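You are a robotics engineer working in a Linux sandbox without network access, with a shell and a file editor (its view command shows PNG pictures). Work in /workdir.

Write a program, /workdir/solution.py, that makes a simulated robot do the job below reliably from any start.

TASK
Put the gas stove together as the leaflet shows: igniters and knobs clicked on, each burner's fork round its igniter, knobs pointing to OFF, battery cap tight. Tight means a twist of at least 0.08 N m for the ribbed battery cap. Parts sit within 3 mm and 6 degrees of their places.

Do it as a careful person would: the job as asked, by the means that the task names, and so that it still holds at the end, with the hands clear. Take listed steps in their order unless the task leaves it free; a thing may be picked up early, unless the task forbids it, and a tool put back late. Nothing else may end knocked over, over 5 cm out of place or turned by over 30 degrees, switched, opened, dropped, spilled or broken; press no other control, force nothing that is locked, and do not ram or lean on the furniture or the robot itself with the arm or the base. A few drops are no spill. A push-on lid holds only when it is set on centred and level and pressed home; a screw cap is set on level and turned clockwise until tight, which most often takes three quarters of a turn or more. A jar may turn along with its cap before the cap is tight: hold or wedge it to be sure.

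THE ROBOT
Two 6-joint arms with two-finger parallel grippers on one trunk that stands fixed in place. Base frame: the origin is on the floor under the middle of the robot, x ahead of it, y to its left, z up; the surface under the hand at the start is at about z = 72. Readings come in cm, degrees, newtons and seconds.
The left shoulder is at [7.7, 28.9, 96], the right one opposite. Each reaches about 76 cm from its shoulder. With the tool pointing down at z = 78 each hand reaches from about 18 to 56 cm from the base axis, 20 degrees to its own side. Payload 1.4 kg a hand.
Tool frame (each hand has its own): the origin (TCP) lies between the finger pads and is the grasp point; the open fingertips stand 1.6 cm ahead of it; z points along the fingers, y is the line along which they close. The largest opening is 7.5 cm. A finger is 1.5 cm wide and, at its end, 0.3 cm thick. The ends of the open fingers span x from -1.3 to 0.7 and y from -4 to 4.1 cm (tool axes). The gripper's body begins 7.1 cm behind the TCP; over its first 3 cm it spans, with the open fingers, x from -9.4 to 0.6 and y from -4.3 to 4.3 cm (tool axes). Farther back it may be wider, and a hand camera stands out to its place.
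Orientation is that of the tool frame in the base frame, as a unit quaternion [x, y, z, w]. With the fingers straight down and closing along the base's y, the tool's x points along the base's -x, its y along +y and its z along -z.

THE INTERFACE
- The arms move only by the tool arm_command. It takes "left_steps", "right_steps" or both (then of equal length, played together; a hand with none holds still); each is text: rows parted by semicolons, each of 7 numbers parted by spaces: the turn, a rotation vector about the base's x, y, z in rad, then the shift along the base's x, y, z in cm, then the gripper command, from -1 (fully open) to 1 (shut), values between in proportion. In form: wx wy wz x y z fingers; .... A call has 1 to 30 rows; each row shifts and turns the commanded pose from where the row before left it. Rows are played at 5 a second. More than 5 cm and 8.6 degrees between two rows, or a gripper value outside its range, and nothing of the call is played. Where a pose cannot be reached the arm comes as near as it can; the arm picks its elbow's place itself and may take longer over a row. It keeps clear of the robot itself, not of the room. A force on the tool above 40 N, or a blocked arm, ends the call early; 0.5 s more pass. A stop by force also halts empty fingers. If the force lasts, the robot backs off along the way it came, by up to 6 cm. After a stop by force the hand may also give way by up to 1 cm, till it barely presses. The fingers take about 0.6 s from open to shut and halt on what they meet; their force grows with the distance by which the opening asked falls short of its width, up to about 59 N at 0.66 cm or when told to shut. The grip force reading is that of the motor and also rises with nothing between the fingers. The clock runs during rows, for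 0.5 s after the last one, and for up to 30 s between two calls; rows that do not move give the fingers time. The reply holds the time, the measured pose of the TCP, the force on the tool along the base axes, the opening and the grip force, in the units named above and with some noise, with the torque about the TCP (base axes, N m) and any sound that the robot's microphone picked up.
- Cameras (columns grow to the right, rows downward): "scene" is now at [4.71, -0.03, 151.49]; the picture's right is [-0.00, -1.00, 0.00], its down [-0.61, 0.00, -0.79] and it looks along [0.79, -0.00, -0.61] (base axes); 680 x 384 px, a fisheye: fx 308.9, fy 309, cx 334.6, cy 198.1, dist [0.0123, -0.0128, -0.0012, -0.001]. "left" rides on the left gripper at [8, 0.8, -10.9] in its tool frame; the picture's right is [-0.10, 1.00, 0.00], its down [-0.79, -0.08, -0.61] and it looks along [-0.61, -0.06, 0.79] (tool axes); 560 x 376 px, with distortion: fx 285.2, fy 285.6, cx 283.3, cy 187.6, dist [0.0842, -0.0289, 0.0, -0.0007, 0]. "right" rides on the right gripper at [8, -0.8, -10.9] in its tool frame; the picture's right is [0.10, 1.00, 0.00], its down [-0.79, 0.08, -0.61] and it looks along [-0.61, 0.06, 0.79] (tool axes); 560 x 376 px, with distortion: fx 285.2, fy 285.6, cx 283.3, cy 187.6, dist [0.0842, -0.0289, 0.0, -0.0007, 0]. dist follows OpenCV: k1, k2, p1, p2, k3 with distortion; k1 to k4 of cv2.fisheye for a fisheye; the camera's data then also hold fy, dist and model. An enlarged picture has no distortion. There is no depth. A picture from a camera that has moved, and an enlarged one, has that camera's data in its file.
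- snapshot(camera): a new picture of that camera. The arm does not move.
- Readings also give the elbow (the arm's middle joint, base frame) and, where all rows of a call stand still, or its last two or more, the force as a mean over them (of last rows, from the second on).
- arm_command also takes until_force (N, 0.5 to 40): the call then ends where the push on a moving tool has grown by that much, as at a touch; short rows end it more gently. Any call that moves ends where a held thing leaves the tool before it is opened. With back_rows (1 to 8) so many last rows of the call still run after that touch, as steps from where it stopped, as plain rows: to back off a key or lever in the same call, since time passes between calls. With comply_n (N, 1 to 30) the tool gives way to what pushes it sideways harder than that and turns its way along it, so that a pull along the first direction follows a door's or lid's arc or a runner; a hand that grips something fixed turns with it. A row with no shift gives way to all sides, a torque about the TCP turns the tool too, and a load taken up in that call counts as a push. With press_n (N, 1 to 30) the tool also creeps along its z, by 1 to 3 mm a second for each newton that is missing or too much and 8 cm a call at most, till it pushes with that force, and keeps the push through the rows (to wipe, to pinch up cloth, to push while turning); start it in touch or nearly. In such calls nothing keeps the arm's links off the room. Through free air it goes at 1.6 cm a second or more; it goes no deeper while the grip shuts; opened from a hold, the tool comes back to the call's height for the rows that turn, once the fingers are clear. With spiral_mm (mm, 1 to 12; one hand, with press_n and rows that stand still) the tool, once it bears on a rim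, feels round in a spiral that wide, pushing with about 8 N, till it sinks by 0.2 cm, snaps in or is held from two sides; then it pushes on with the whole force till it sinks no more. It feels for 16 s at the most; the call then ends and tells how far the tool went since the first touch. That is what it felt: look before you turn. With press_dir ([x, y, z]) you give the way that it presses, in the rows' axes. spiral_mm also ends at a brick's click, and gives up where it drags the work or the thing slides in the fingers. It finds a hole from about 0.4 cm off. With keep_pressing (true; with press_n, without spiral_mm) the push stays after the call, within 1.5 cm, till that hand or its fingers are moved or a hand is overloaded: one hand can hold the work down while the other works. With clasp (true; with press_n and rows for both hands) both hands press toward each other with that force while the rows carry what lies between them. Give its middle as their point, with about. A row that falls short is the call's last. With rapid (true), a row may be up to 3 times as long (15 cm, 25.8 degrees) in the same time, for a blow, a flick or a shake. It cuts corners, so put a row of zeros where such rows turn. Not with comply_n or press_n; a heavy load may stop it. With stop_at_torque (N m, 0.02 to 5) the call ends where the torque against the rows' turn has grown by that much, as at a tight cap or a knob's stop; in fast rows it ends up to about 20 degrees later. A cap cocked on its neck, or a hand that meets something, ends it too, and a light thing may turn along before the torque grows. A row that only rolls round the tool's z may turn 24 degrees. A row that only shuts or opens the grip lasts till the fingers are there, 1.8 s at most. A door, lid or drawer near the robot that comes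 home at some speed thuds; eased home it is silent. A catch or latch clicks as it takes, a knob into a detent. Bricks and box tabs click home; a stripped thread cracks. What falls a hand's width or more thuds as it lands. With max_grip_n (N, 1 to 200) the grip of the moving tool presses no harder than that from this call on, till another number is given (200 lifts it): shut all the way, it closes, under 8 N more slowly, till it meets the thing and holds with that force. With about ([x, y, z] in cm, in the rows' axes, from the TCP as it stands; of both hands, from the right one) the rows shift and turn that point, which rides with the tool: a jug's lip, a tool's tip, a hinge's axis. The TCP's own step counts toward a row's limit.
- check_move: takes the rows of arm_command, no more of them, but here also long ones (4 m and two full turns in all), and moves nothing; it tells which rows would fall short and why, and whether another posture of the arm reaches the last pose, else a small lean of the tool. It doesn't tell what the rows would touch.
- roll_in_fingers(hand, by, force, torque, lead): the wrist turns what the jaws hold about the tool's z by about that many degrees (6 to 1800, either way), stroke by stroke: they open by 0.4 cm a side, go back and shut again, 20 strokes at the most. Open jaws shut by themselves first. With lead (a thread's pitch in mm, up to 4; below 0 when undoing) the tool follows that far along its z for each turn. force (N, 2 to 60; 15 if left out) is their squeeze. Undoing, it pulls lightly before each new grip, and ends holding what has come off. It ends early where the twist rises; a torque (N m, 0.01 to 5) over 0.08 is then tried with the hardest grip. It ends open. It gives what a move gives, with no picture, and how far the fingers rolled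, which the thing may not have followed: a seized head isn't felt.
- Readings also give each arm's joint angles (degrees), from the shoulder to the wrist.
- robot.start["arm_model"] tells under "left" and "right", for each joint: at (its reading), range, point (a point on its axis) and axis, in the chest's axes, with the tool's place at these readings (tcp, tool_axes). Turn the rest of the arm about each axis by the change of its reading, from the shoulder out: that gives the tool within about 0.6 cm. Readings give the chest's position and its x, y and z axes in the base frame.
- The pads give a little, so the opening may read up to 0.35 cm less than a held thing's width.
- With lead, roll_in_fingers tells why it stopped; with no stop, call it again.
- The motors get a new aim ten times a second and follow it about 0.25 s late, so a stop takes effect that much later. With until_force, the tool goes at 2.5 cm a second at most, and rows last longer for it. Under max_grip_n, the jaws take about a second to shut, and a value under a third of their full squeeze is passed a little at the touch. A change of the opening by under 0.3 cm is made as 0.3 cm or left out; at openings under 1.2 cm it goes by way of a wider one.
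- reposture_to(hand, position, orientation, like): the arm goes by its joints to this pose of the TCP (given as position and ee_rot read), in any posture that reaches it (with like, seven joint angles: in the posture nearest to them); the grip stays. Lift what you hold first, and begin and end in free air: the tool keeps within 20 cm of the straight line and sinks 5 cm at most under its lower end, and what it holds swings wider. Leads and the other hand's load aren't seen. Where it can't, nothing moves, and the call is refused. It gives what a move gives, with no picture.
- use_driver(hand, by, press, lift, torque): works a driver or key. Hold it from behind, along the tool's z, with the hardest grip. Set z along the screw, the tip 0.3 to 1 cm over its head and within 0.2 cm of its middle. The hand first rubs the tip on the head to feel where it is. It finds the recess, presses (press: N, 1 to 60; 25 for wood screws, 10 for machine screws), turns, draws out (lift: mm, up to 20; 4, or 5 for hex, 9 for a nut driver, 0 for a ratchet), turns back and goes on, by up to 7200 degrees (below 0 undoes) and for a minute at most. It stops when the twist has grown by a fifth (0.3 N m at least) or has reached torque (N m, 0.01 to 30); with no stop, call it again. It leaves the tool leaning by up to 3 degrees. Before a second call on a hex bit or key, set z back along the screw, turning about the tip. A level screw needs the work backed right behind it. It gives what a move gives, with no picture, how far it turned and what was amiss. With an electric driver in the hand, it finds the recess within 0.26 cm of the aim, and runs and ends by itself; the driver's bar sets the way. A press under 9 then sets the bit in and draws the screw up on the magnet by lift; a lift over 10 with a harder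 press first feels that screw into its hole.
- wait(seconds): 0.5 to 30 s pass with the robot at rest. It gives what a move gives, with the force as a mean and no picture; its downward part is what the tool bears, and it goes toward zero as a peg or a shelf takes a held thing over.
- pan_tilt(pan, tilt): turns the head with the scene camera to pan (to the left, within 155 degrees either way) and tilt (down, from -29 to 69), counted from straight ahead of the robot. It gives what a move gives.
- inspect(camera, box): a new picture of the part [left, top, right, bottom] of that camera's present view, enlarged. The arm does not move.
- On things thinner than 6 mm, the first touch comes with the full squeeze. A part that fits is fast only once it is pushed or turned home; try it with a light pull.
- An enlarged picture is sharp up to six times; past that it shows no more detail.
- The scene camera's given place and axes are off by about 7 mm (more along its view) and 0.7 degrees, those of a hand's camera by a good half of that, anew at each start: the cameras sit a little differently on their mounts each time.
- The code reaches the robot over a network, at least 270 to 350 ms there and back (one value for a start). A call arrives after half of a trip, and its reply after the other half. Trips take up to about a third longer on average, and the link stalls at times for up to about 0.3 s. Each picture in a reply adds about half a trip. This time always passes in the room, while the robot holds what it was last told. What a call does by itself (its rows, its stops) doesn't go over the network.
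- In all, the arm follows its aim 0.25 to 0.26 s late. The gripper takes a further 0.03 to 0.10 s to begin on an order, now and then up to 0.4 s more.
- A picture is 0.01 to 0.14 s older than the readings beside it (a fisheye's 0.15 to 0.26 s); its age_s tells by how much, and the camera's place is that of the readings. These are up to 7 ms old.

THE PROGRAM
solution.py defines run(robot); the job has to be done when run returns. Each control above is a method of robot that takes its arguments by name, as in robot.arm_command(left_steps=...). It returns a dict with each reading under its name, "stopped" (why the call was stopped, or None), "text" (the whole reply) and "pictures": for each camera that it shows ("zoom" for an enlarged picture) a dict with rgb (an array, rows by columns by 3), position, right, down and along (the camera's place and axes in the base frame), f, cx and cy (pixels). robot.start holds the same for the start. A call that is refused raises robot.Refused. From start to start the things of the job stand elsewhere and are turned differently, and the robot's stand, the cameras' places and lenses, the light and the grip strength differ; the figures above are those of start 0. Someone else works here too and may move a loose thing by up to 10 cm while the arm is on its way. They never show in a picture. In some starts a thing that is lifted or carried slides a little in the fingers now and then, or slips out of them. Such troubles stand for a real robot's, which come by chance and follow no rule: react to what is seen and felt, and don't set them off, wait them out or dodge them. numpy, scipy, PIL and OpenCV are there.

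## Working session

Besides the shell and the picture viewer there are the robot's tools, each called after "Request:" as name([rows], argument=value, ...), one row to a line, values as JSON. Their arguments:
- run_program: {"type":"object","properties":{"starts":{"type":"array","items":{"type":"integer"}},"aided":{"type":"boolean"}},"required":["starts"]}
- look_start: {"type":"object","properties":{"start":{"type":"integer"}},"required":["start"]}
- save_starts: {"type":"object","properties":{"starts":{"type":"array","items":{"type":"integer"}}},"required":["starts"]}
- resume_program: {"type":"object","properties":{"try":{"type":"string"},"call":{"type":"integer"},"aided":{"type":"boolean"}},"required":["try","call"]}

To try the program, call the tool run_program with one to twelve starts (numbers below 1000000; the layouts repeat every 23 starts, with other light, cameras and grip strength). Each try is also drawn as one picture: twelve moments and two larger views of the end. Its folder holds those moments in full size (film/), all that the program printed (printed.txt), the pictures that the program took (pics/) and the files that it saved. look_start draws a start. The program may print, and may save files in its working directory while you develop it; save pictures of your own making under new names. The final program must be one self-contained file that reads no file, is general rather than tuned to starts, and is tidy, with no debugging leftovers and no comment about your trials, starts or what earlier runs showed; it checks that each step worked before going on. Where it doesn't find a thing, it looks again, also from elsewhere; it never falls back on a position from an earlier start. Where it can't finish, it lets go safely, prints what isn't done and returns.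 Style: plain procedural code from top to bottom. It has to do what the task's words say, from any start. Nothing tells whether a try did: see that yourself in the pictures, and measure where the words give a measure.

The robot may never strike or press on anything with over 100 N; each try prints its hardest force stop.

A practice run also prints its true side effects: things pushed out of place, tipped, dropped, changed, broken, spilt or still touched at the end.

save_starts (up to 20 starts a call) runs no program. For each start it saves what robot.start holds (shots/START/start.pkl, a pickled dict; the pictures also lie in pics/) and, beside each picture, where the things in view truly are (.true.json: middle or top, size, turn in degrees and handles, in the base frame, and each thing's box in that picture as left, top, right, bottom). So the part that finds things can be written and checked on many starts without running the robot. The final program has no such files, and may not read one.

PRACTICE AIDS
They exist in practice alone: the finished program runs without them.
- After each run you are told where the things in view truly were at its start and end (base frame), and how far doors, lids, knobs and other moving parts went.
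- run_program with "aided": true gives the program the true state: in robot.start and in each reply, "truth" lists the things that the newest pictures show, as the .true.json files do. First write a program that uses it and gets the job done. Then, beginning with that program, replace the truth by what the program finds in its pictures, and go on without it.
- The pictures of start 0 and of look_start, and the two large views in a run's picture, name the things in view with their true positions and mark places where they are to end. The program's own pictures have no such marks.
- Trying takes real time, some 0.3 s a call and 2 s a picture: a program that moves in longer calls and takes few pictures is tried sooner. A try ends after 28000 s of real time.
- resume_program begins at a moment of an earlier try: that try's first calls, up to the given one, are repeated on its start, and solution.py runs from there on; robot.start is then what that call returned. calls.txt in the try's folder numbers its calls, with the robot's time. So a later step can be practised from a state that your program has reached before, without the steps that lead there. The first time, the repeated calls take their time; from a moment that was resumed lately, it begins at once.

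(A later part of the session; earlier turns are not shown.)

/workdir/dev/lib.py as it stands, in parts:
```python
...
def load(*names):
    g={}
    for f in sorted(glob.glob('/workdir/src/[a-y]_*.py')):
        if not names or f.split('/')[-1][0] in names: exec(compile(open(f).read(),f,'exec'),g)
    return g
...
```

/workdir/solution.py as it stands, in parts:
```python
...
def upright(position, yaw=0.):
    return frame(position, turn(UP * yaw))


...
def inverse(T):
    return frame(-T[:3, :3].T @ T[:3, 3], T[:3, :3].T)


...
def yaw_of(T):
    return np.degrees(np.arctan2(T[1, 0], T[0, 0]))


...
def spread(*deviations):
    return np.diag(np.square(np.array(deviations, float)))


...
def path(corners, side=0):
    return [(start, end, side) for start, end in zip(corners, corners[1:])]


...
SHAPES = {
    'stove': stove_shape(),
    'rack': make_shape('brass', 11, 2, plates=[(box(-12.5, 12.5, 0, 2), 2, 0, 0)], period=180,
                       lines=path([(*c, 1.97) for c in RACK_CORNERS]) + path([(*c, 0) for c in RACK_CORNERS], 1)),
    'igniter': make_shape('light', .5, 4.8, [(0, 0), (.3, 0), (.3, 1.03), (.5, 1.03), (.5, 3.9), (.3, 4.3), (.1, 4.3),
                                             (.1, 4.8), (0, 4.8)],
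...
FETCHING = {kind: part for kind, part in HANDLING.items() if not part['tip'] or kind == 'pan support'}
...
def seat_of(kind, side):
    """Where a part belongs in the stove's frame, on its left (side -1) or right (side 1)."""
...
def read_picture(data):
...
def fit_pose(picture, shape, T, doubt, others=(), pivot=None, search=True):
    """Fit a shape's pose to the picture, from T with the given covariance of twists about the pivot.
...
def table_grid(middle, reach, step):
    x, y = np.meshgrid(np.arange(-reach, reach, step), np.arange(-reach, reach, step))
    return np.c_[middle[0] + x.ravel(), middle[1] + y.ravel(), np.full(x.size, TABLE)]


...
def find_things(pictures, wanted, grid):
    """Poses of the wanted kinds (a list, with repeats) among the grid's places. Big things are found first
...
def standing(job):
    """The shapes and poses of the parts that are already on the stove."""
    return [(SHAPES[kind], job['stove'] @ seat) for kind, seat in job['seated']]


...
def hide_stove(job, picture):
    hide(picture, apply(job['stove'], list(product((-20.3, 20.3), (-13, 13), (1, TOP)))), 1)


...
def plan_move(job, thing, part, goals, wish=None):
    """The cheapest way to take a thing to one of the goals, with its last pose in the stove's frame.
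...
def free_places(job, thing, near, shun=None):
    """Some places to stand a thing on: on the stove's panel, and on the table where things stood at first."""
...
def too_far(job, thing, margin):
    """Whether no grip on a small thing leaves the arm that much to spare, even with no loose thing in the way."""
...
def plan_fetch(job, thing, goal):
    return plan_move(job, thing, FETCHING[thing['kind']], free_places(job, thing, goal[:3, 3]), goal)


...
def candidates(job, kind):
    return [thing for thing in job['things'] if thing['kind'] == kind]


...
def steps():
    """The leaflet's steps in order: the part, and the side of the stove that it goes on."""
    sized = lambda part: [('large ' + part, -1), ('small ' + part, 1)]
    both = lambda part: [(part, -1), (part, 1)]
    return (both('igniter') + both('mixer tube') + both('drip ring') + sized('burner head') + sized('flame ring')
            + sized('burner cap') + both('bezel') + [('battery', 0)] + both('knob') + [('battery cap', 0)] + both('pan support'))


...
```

View /tmp/m.png

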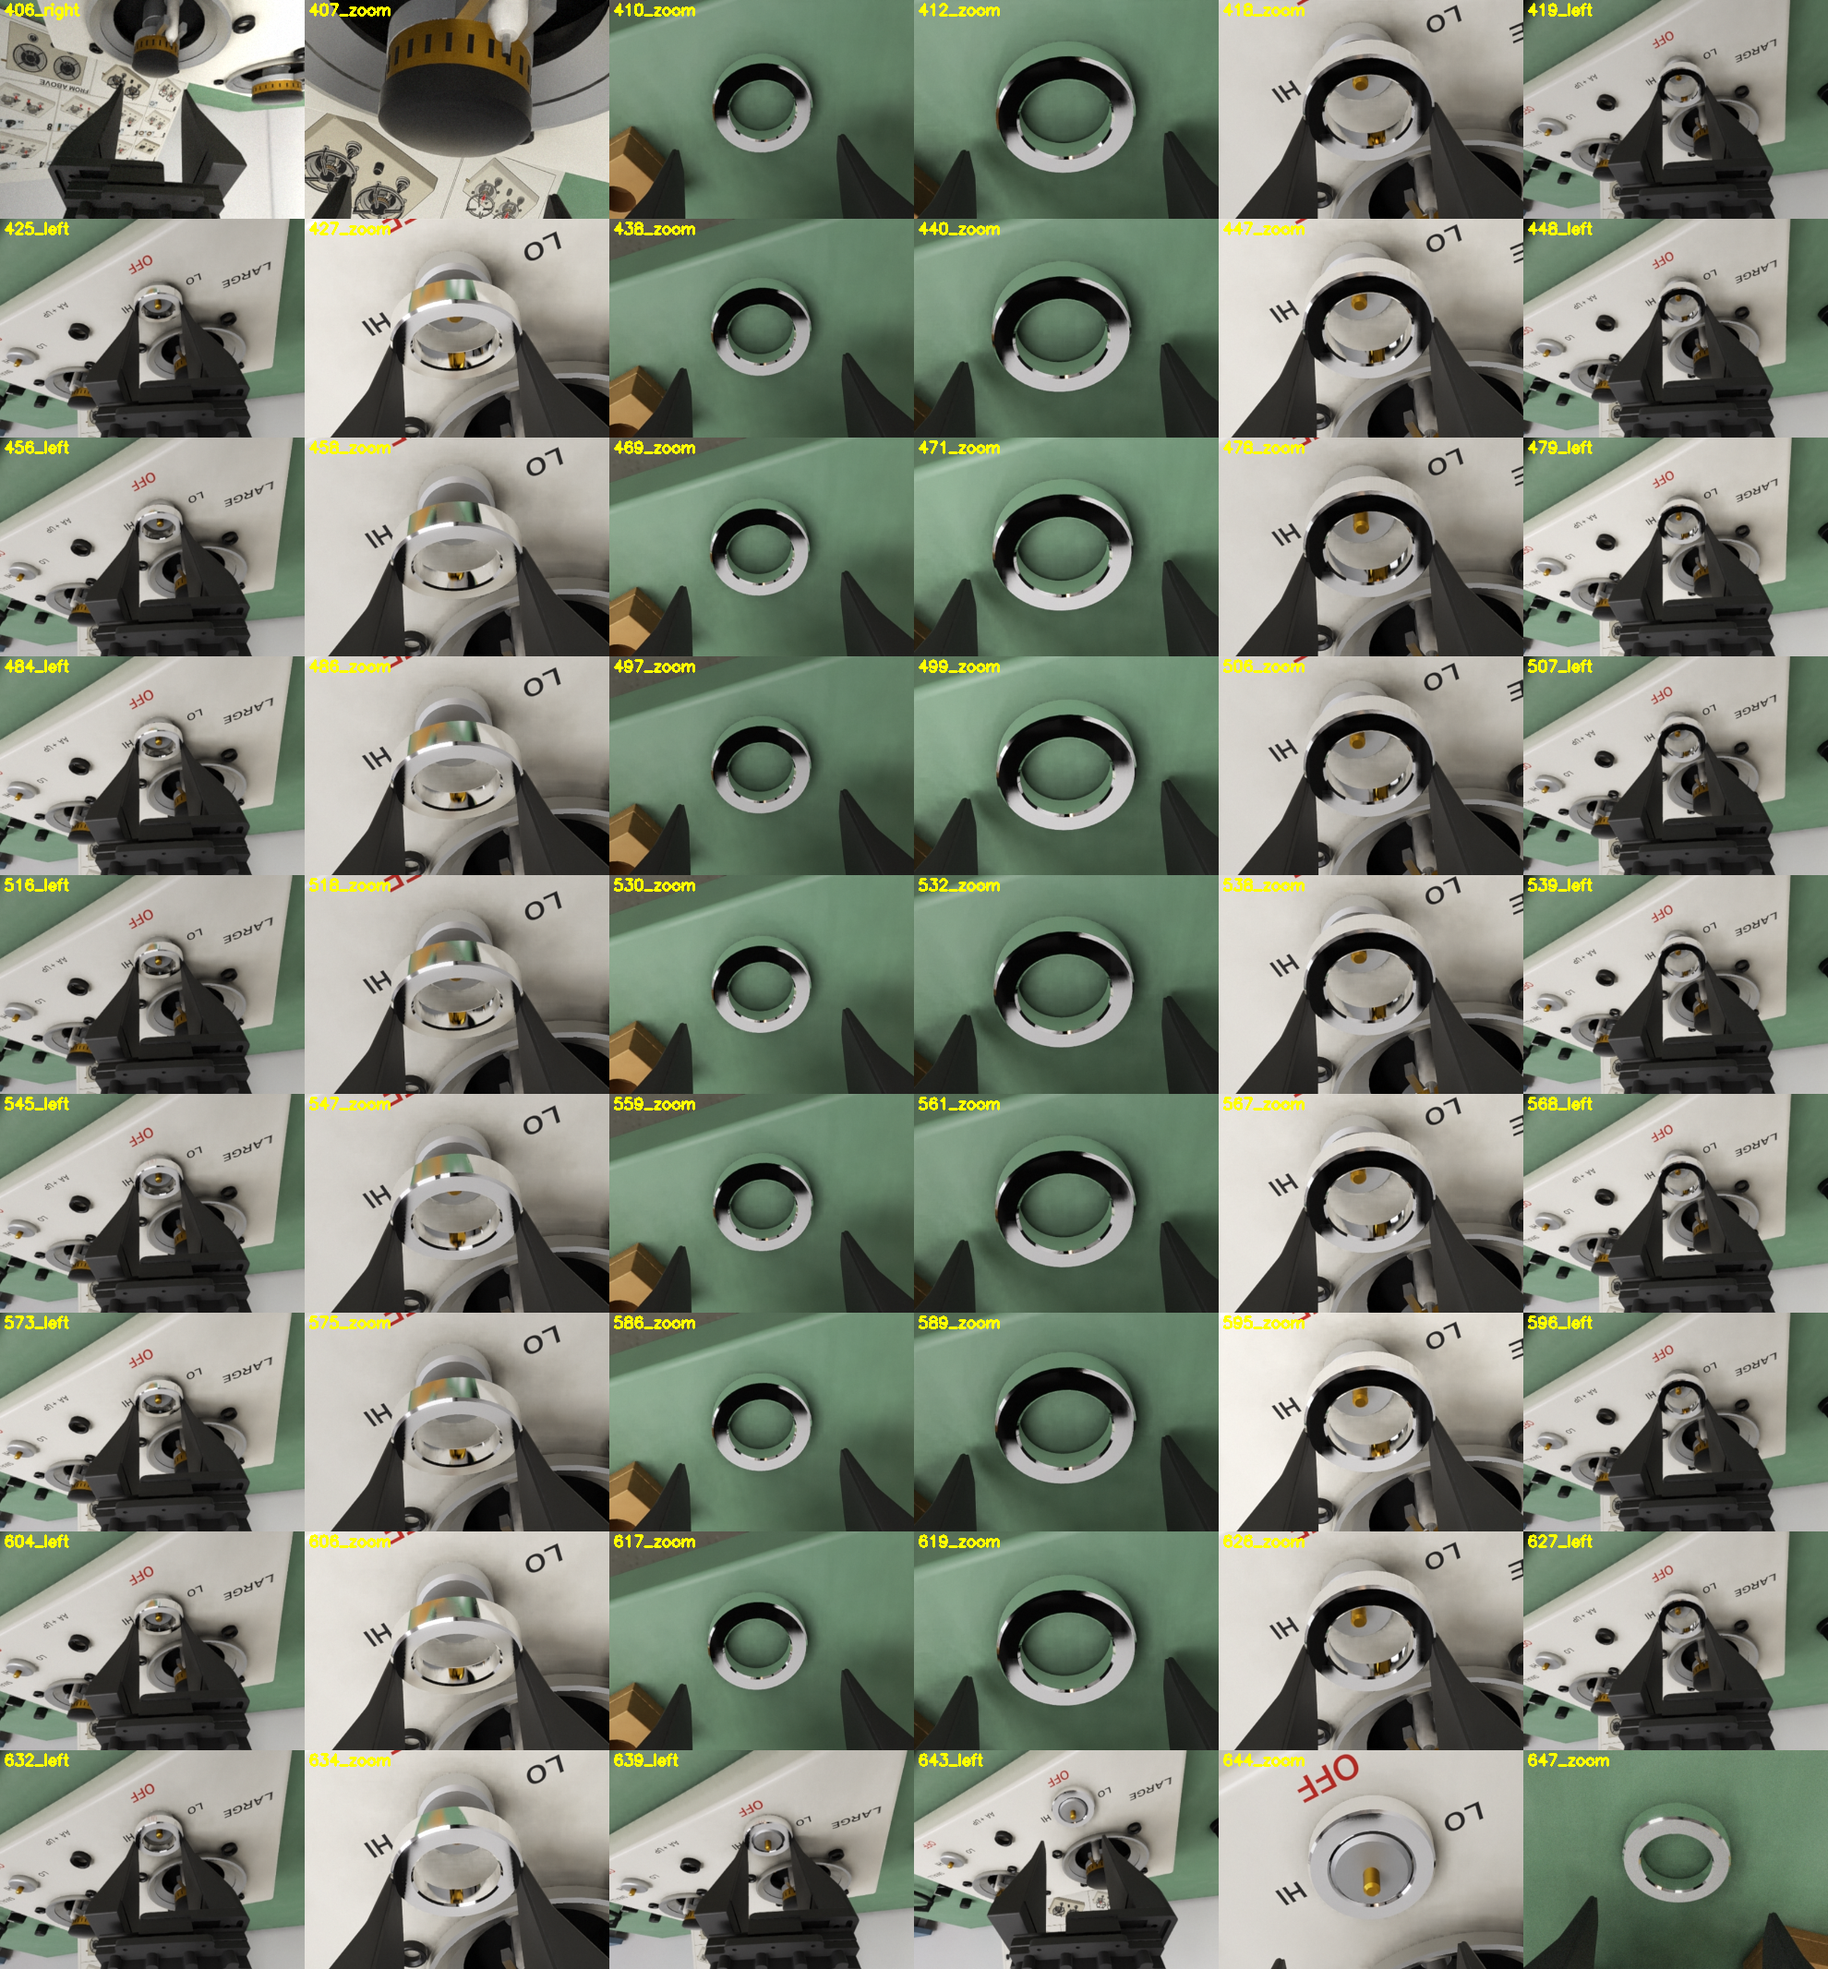

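View /tmp/m2.png

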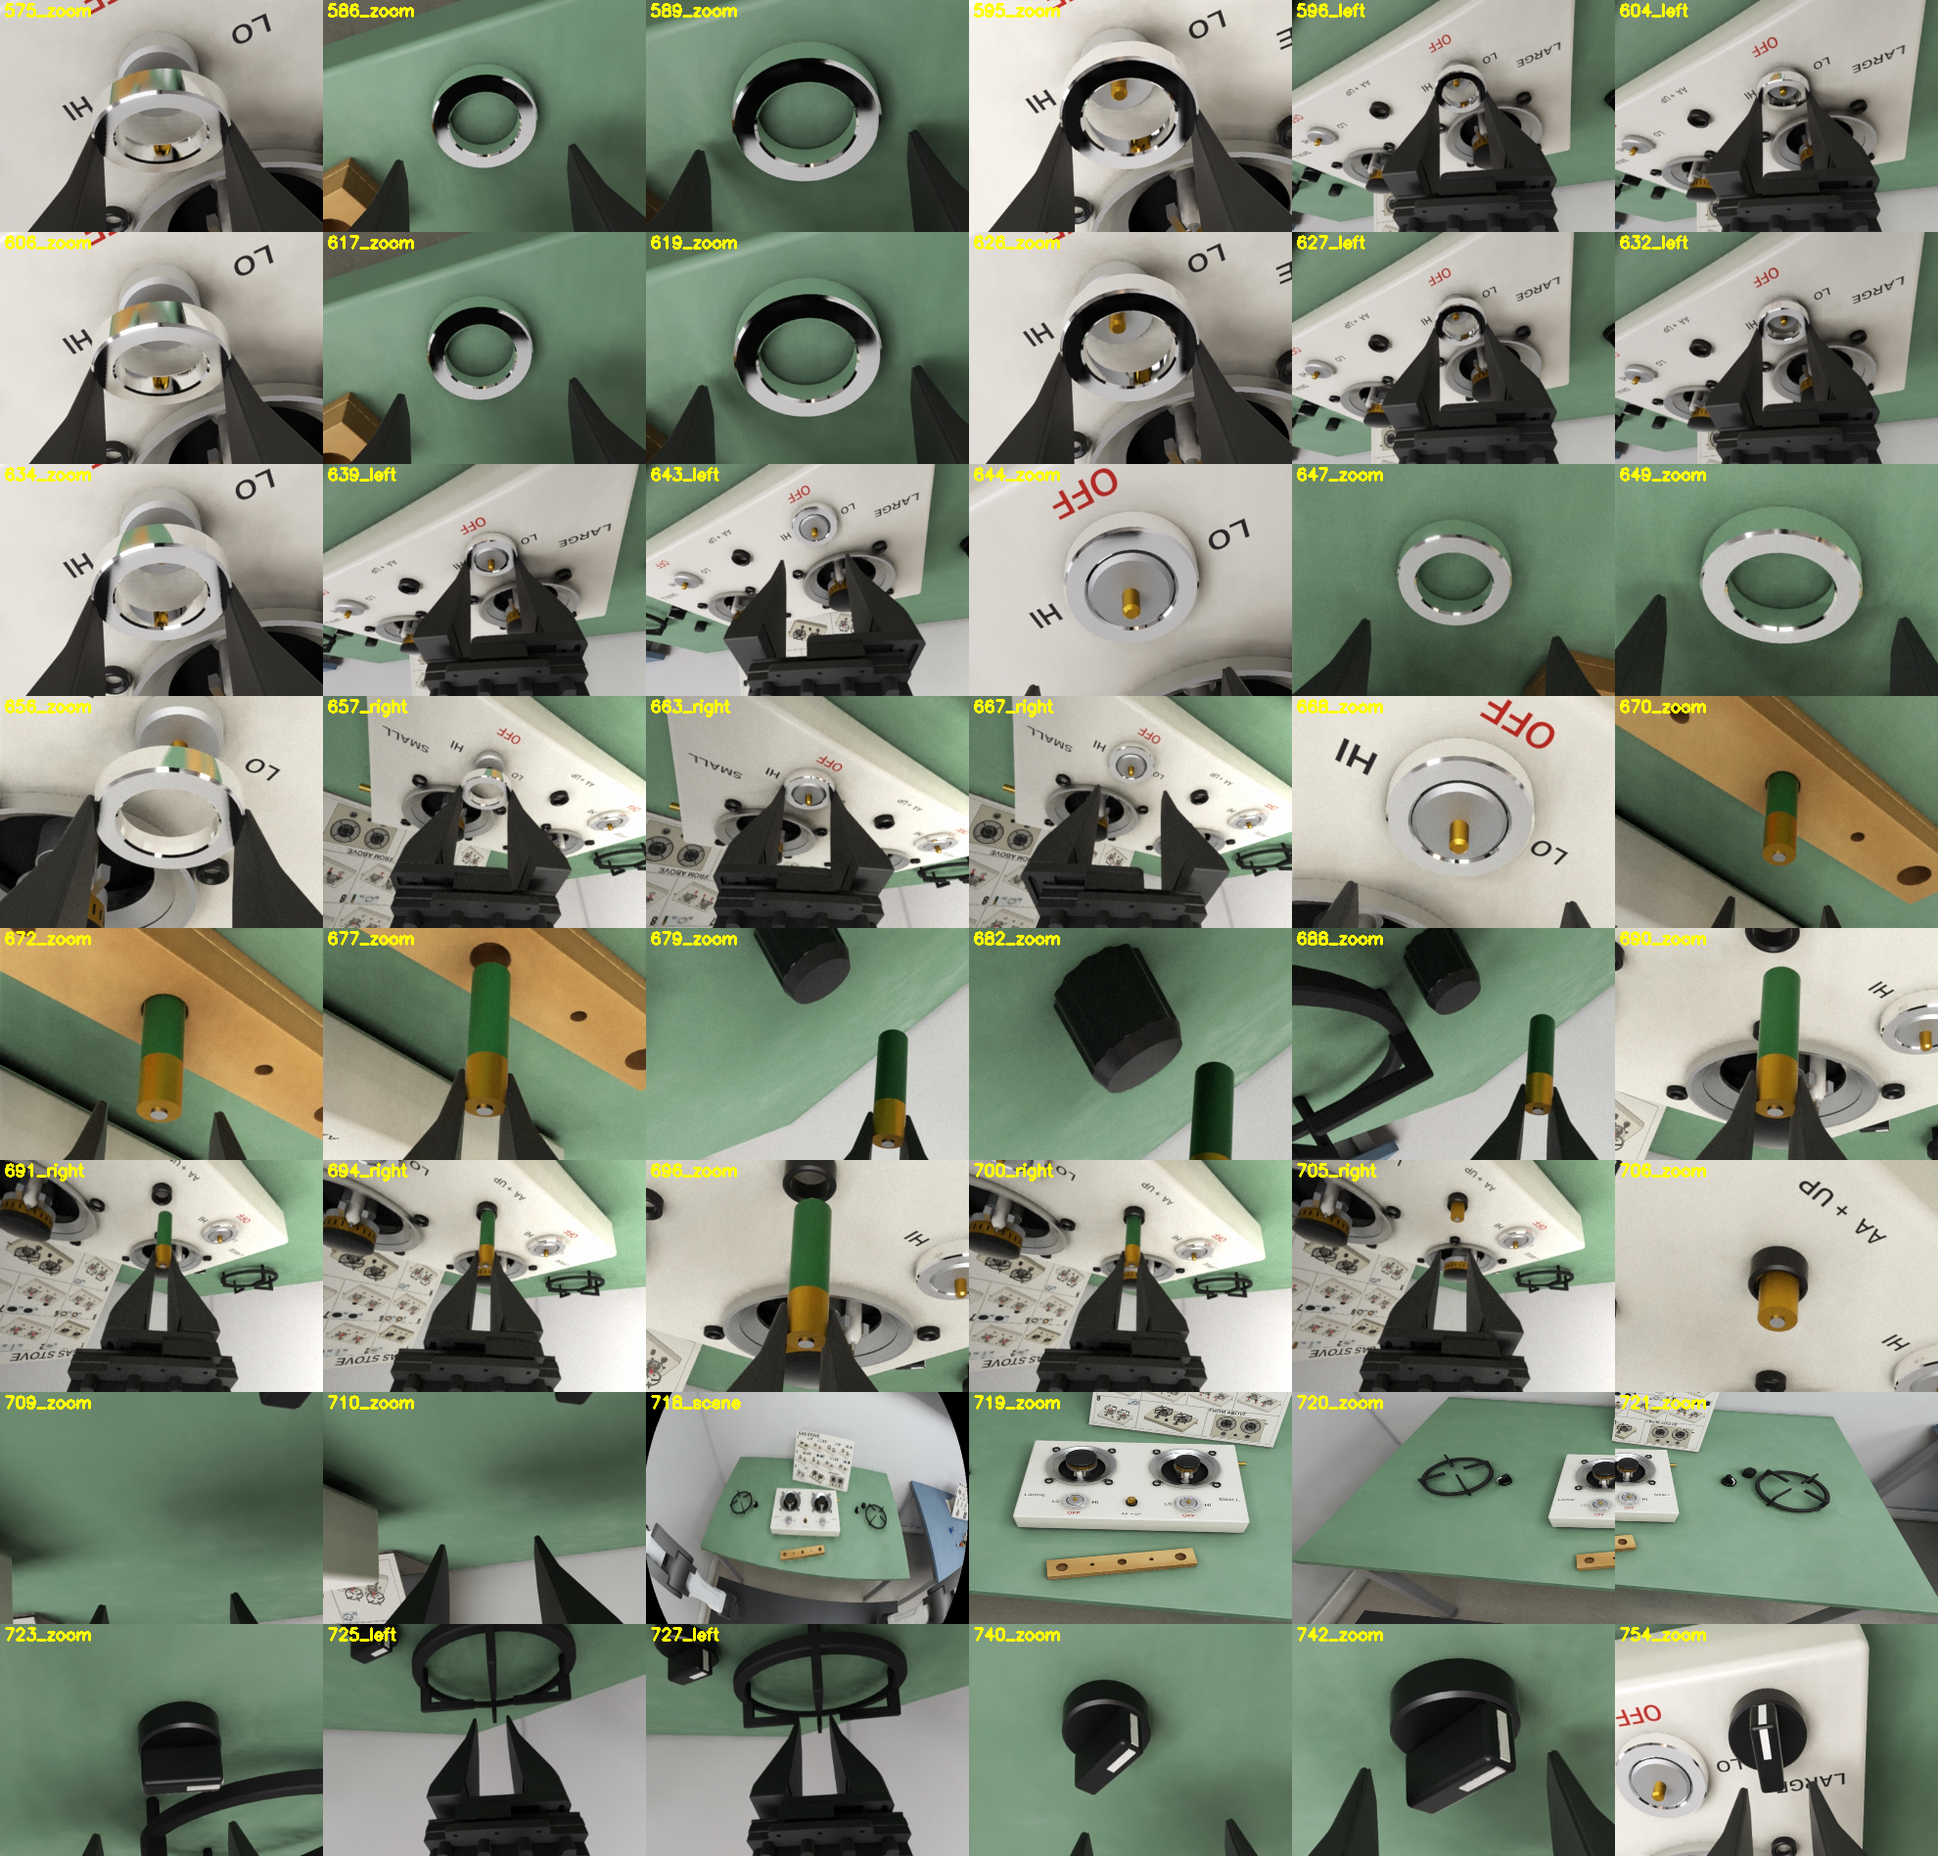

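```bash
cd /workdir; cat > dev/cap.py <<'EOF'
import sys,pickle,glob,json,time;sys.path.insert(0,'/workdir')
import numpy as np,cv2, solution as S
from solution import *
job=pickle.load(open(sorted(glob.glob('/workdir/runs/038_start0/state*'))[0],'rb'));job['robot']=None;job.setdefault('fallen',[])
P='/workdir/runs/046_start138/pics/'
def pic(n):
    d=json.load(open(P+n+'.json'));d['rgb']=cv2.imread(P+n+'.png')[...,::-1];return read_picture(d)
ps=[pic('%d_zoom'%n) for n in (835,836,837)]
job['seated']=[(k,seat_of(k,s)) for k,s in steps()[:17]]
T,share,_=fit_pose(ps[0],SHAPES['stove'],job['stove'],spread(.8,.8,3,1.5,1.5,1),standing(job))
for p in ps: p['pose']=job['stove']@inverse(T)@p['pose'];hide_stove(job,p)
job['things']=find_things(ps,['rack','battery cap','pan support','pan support'],table_grid(job['stove'][:3,3],70,.45))
print(share,job['stove'][:2,3],[(t['kind'],t['pose'][:2,3].round(1).tolist()) for t in job['things']])
pickle.dump(job,open('/tmp/cap.pkl','wb'))
cap=candidates(job,'battery cap')[0];goal=job['stove']@seat_of('battery cap',0);print(too_far(job,cap,1.7),too_far(job,cap,2.5))
sup=candidates(job,'pan support')
for gone in ([],sup[:1],sup[1:],sup):
    j=dict(job,things=[t for t in job['things'] if not any(t is g for g in gone)]);t=time.time()
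    print([g['pose'][:2,3].round().tolist() for g in gone],round(min(999,plan_fetch(j,cap,goal)['cost'])),round(time.time()-t,1))
for o in sup:
    wish=upright(o['pose'][:3,3],yaw_of(job['stove']));pl=free_places(job,o,wish[:3,3],cap['pose'][:3,3]);p=plan_move(job,o,FETCHING[o['kind']],pl,wish)
    print([x[:2,3].round().tolist() for x in pl],p['cost'])
EOF
timeout 100 python dev/cap.py
```

```text
0.783001808318264 [61.43873217  6.16718942] [('pan support', [44.6, -23.9]), ('pan support', [65.4, -42.8]), ('rack', [39.6, 5.4]), ('battery cap', [72.6, -34.3])]
False False
[] 344 1.1
[[45.0, -24.0]] 344 1.2
[[65.0, -43.0]] 48 0.6
[[45.0, -24.0], [65.0, -43.0]] 48 0.6
[[45.0, -24.0], [45.0, -32.0], [45.0, 36.0], [53.0, 36.0]] 8.173618307927375
[[57.0, 36.0], [49.0, 36.0], [63.0, 38.0], [43.0, 38.0]] inf
```

```bash
cd /workdir && cmp solution.py dev/final_046.py && echo identical && python3 -m py_compile solution.py && wc -l solution.py && grep -nE "open\(|pickle|truth|imwrite|np\.save|np\.load" solution.py | head; ls -d */046* */*046* 2>/dev/null | head -20
```

```text
identical
2140 solution.py
dev/final_046.py
dev/src_046
runs/046_start124
runs/046_start124
runs/046_start126
runs/046_start126
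runs/046_start129
runs/046_start129
runs/046_start138
runs/046_start138
```

```bash
cd /workdir && for s in 124 126 129 138; do echo "== $s"; ls runs/046_start$s; ls runs/046_start$s/film | tail -5; tail -n 4 runs/046_start$s/printed.txt; done; ls runs | tail -12
```

```text
== 124
calls.txt
film
film.png
pics
printed.txt
solution.py
07_797s.png
08_981s.png
09_1147s.png
10_1421s.png
11_1583s.png
Setback: the bezel has slid in the fingers
Setback: the bezel has slid in the fingers
Setback: the bezel has slid in the fingers
== 126
calls.txt
film
film.png
pics
printed.txt
solution.py
07_690s.png
08_910s.png
09_1066s.png
10_1258s.png
11_1465s.png
Setback: the small flame ring is not where it was
Setback: stopped in row 4 (left hand): the force on the tool passed its limit at 40 N (the readings are from after the stop); the commanded pose is now the measured one
== 129
calls.txt
film
film.png
pics
printed.txt
solution.py
07_829s.png
08_971s.png
09_1137s.png
10_1406s.png
11_1583s.png
Setback: stopped in row 4 (right hand): the force on the tool passed its limit at 40 N (the readings are from after the stop); the commanded pose is now the measured one
Setback: the bezel has slid in the fingers
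Setback: the bezel has slid in the fingers
Setback: the bezel has slid in the fingers
== 138
calls.txt
film
film.png
pics
printed.txt
solution.py
07_943s.png
08_1161s.png
09_1366s.png
10_1541s.png
11_1653s.png
Setback: the battery cap is out of reach
Not done: the battery cap in the middle
Not done: the pan support on the left
Not done: the pan support on the right
043_start131
043_start148
044_start10
044_start148
045_start118
045_start120
045_start122
045_start171
046_start124
046_start126
046_start129
046_start138
```

View /workdir/runs/046_start124/film.png

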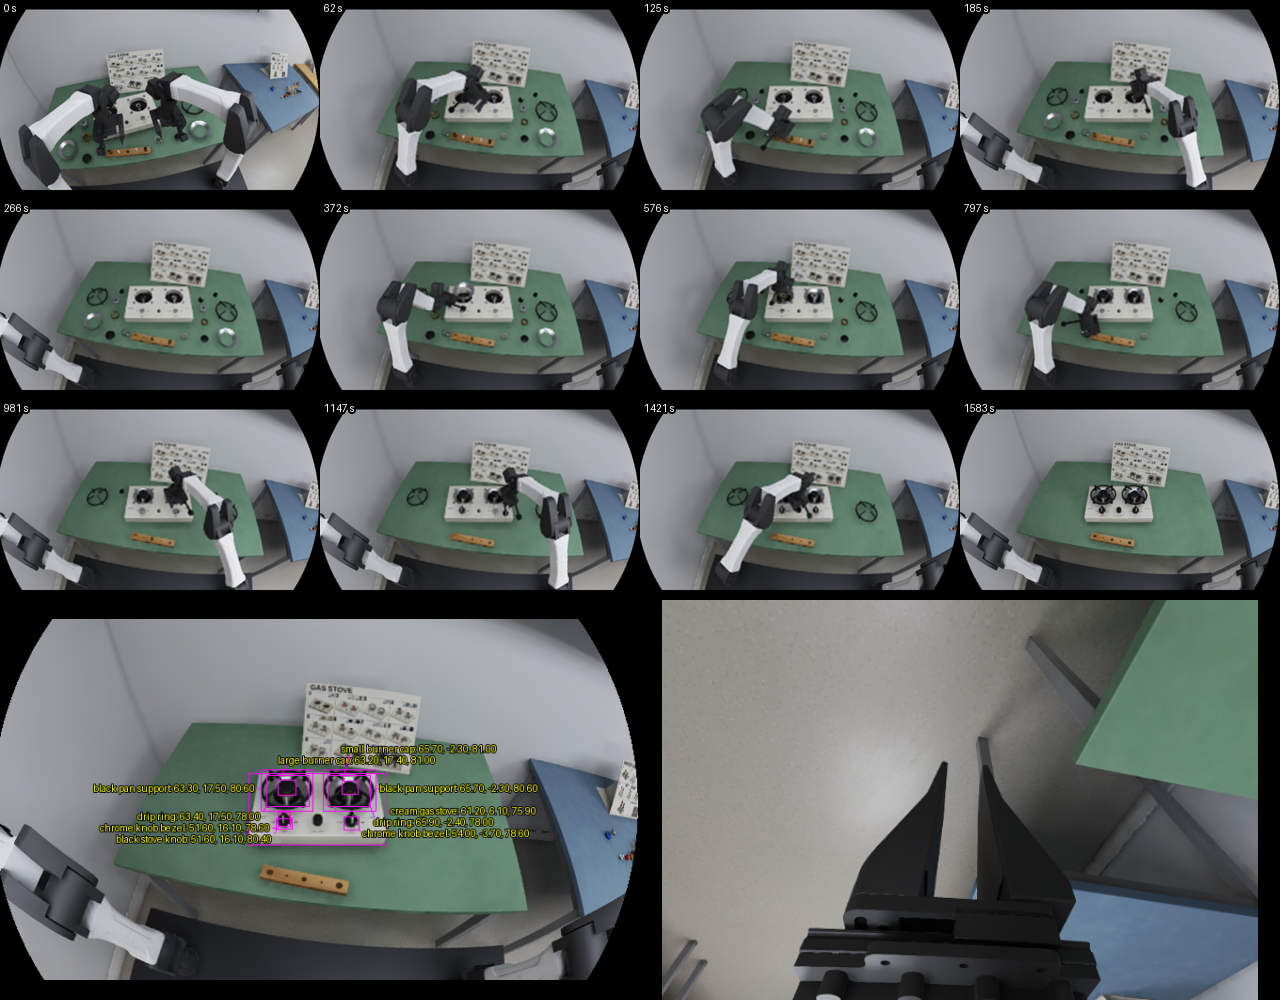

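View /workdir/runs/046_start126/film.png

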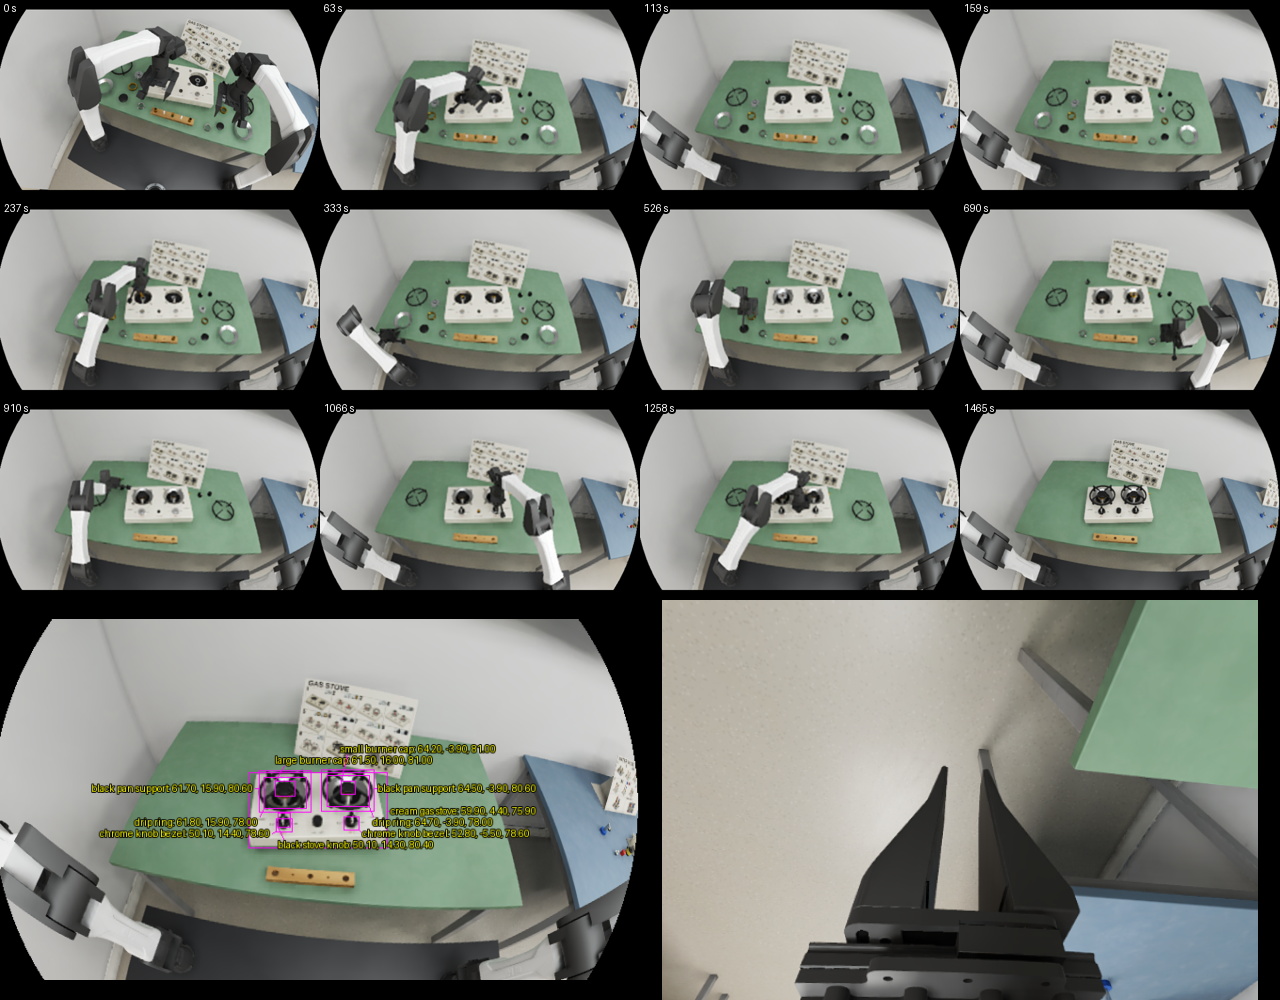

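View /workdir/runs/046_start129/film.png

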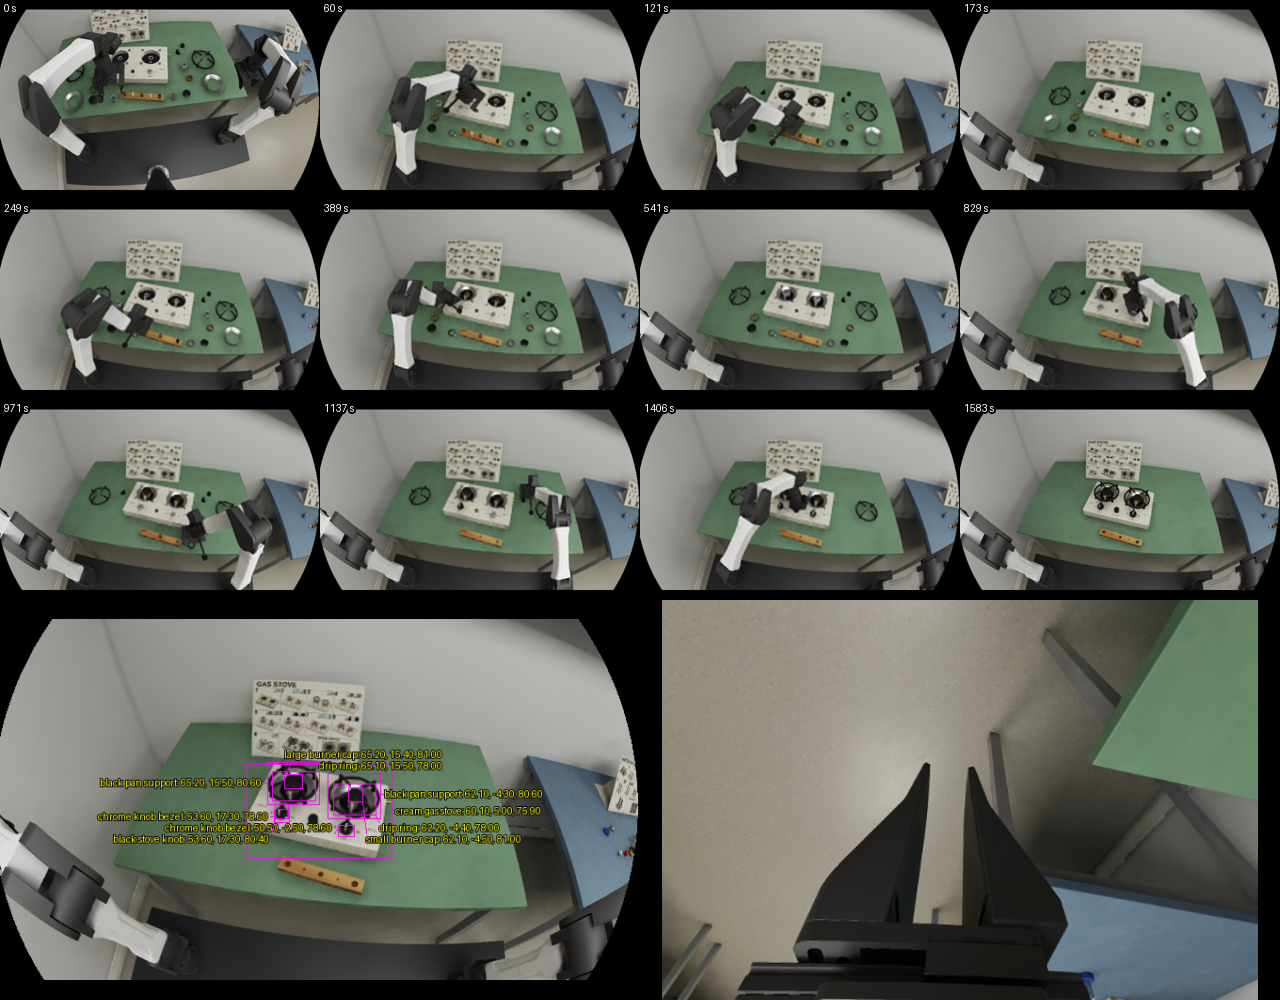

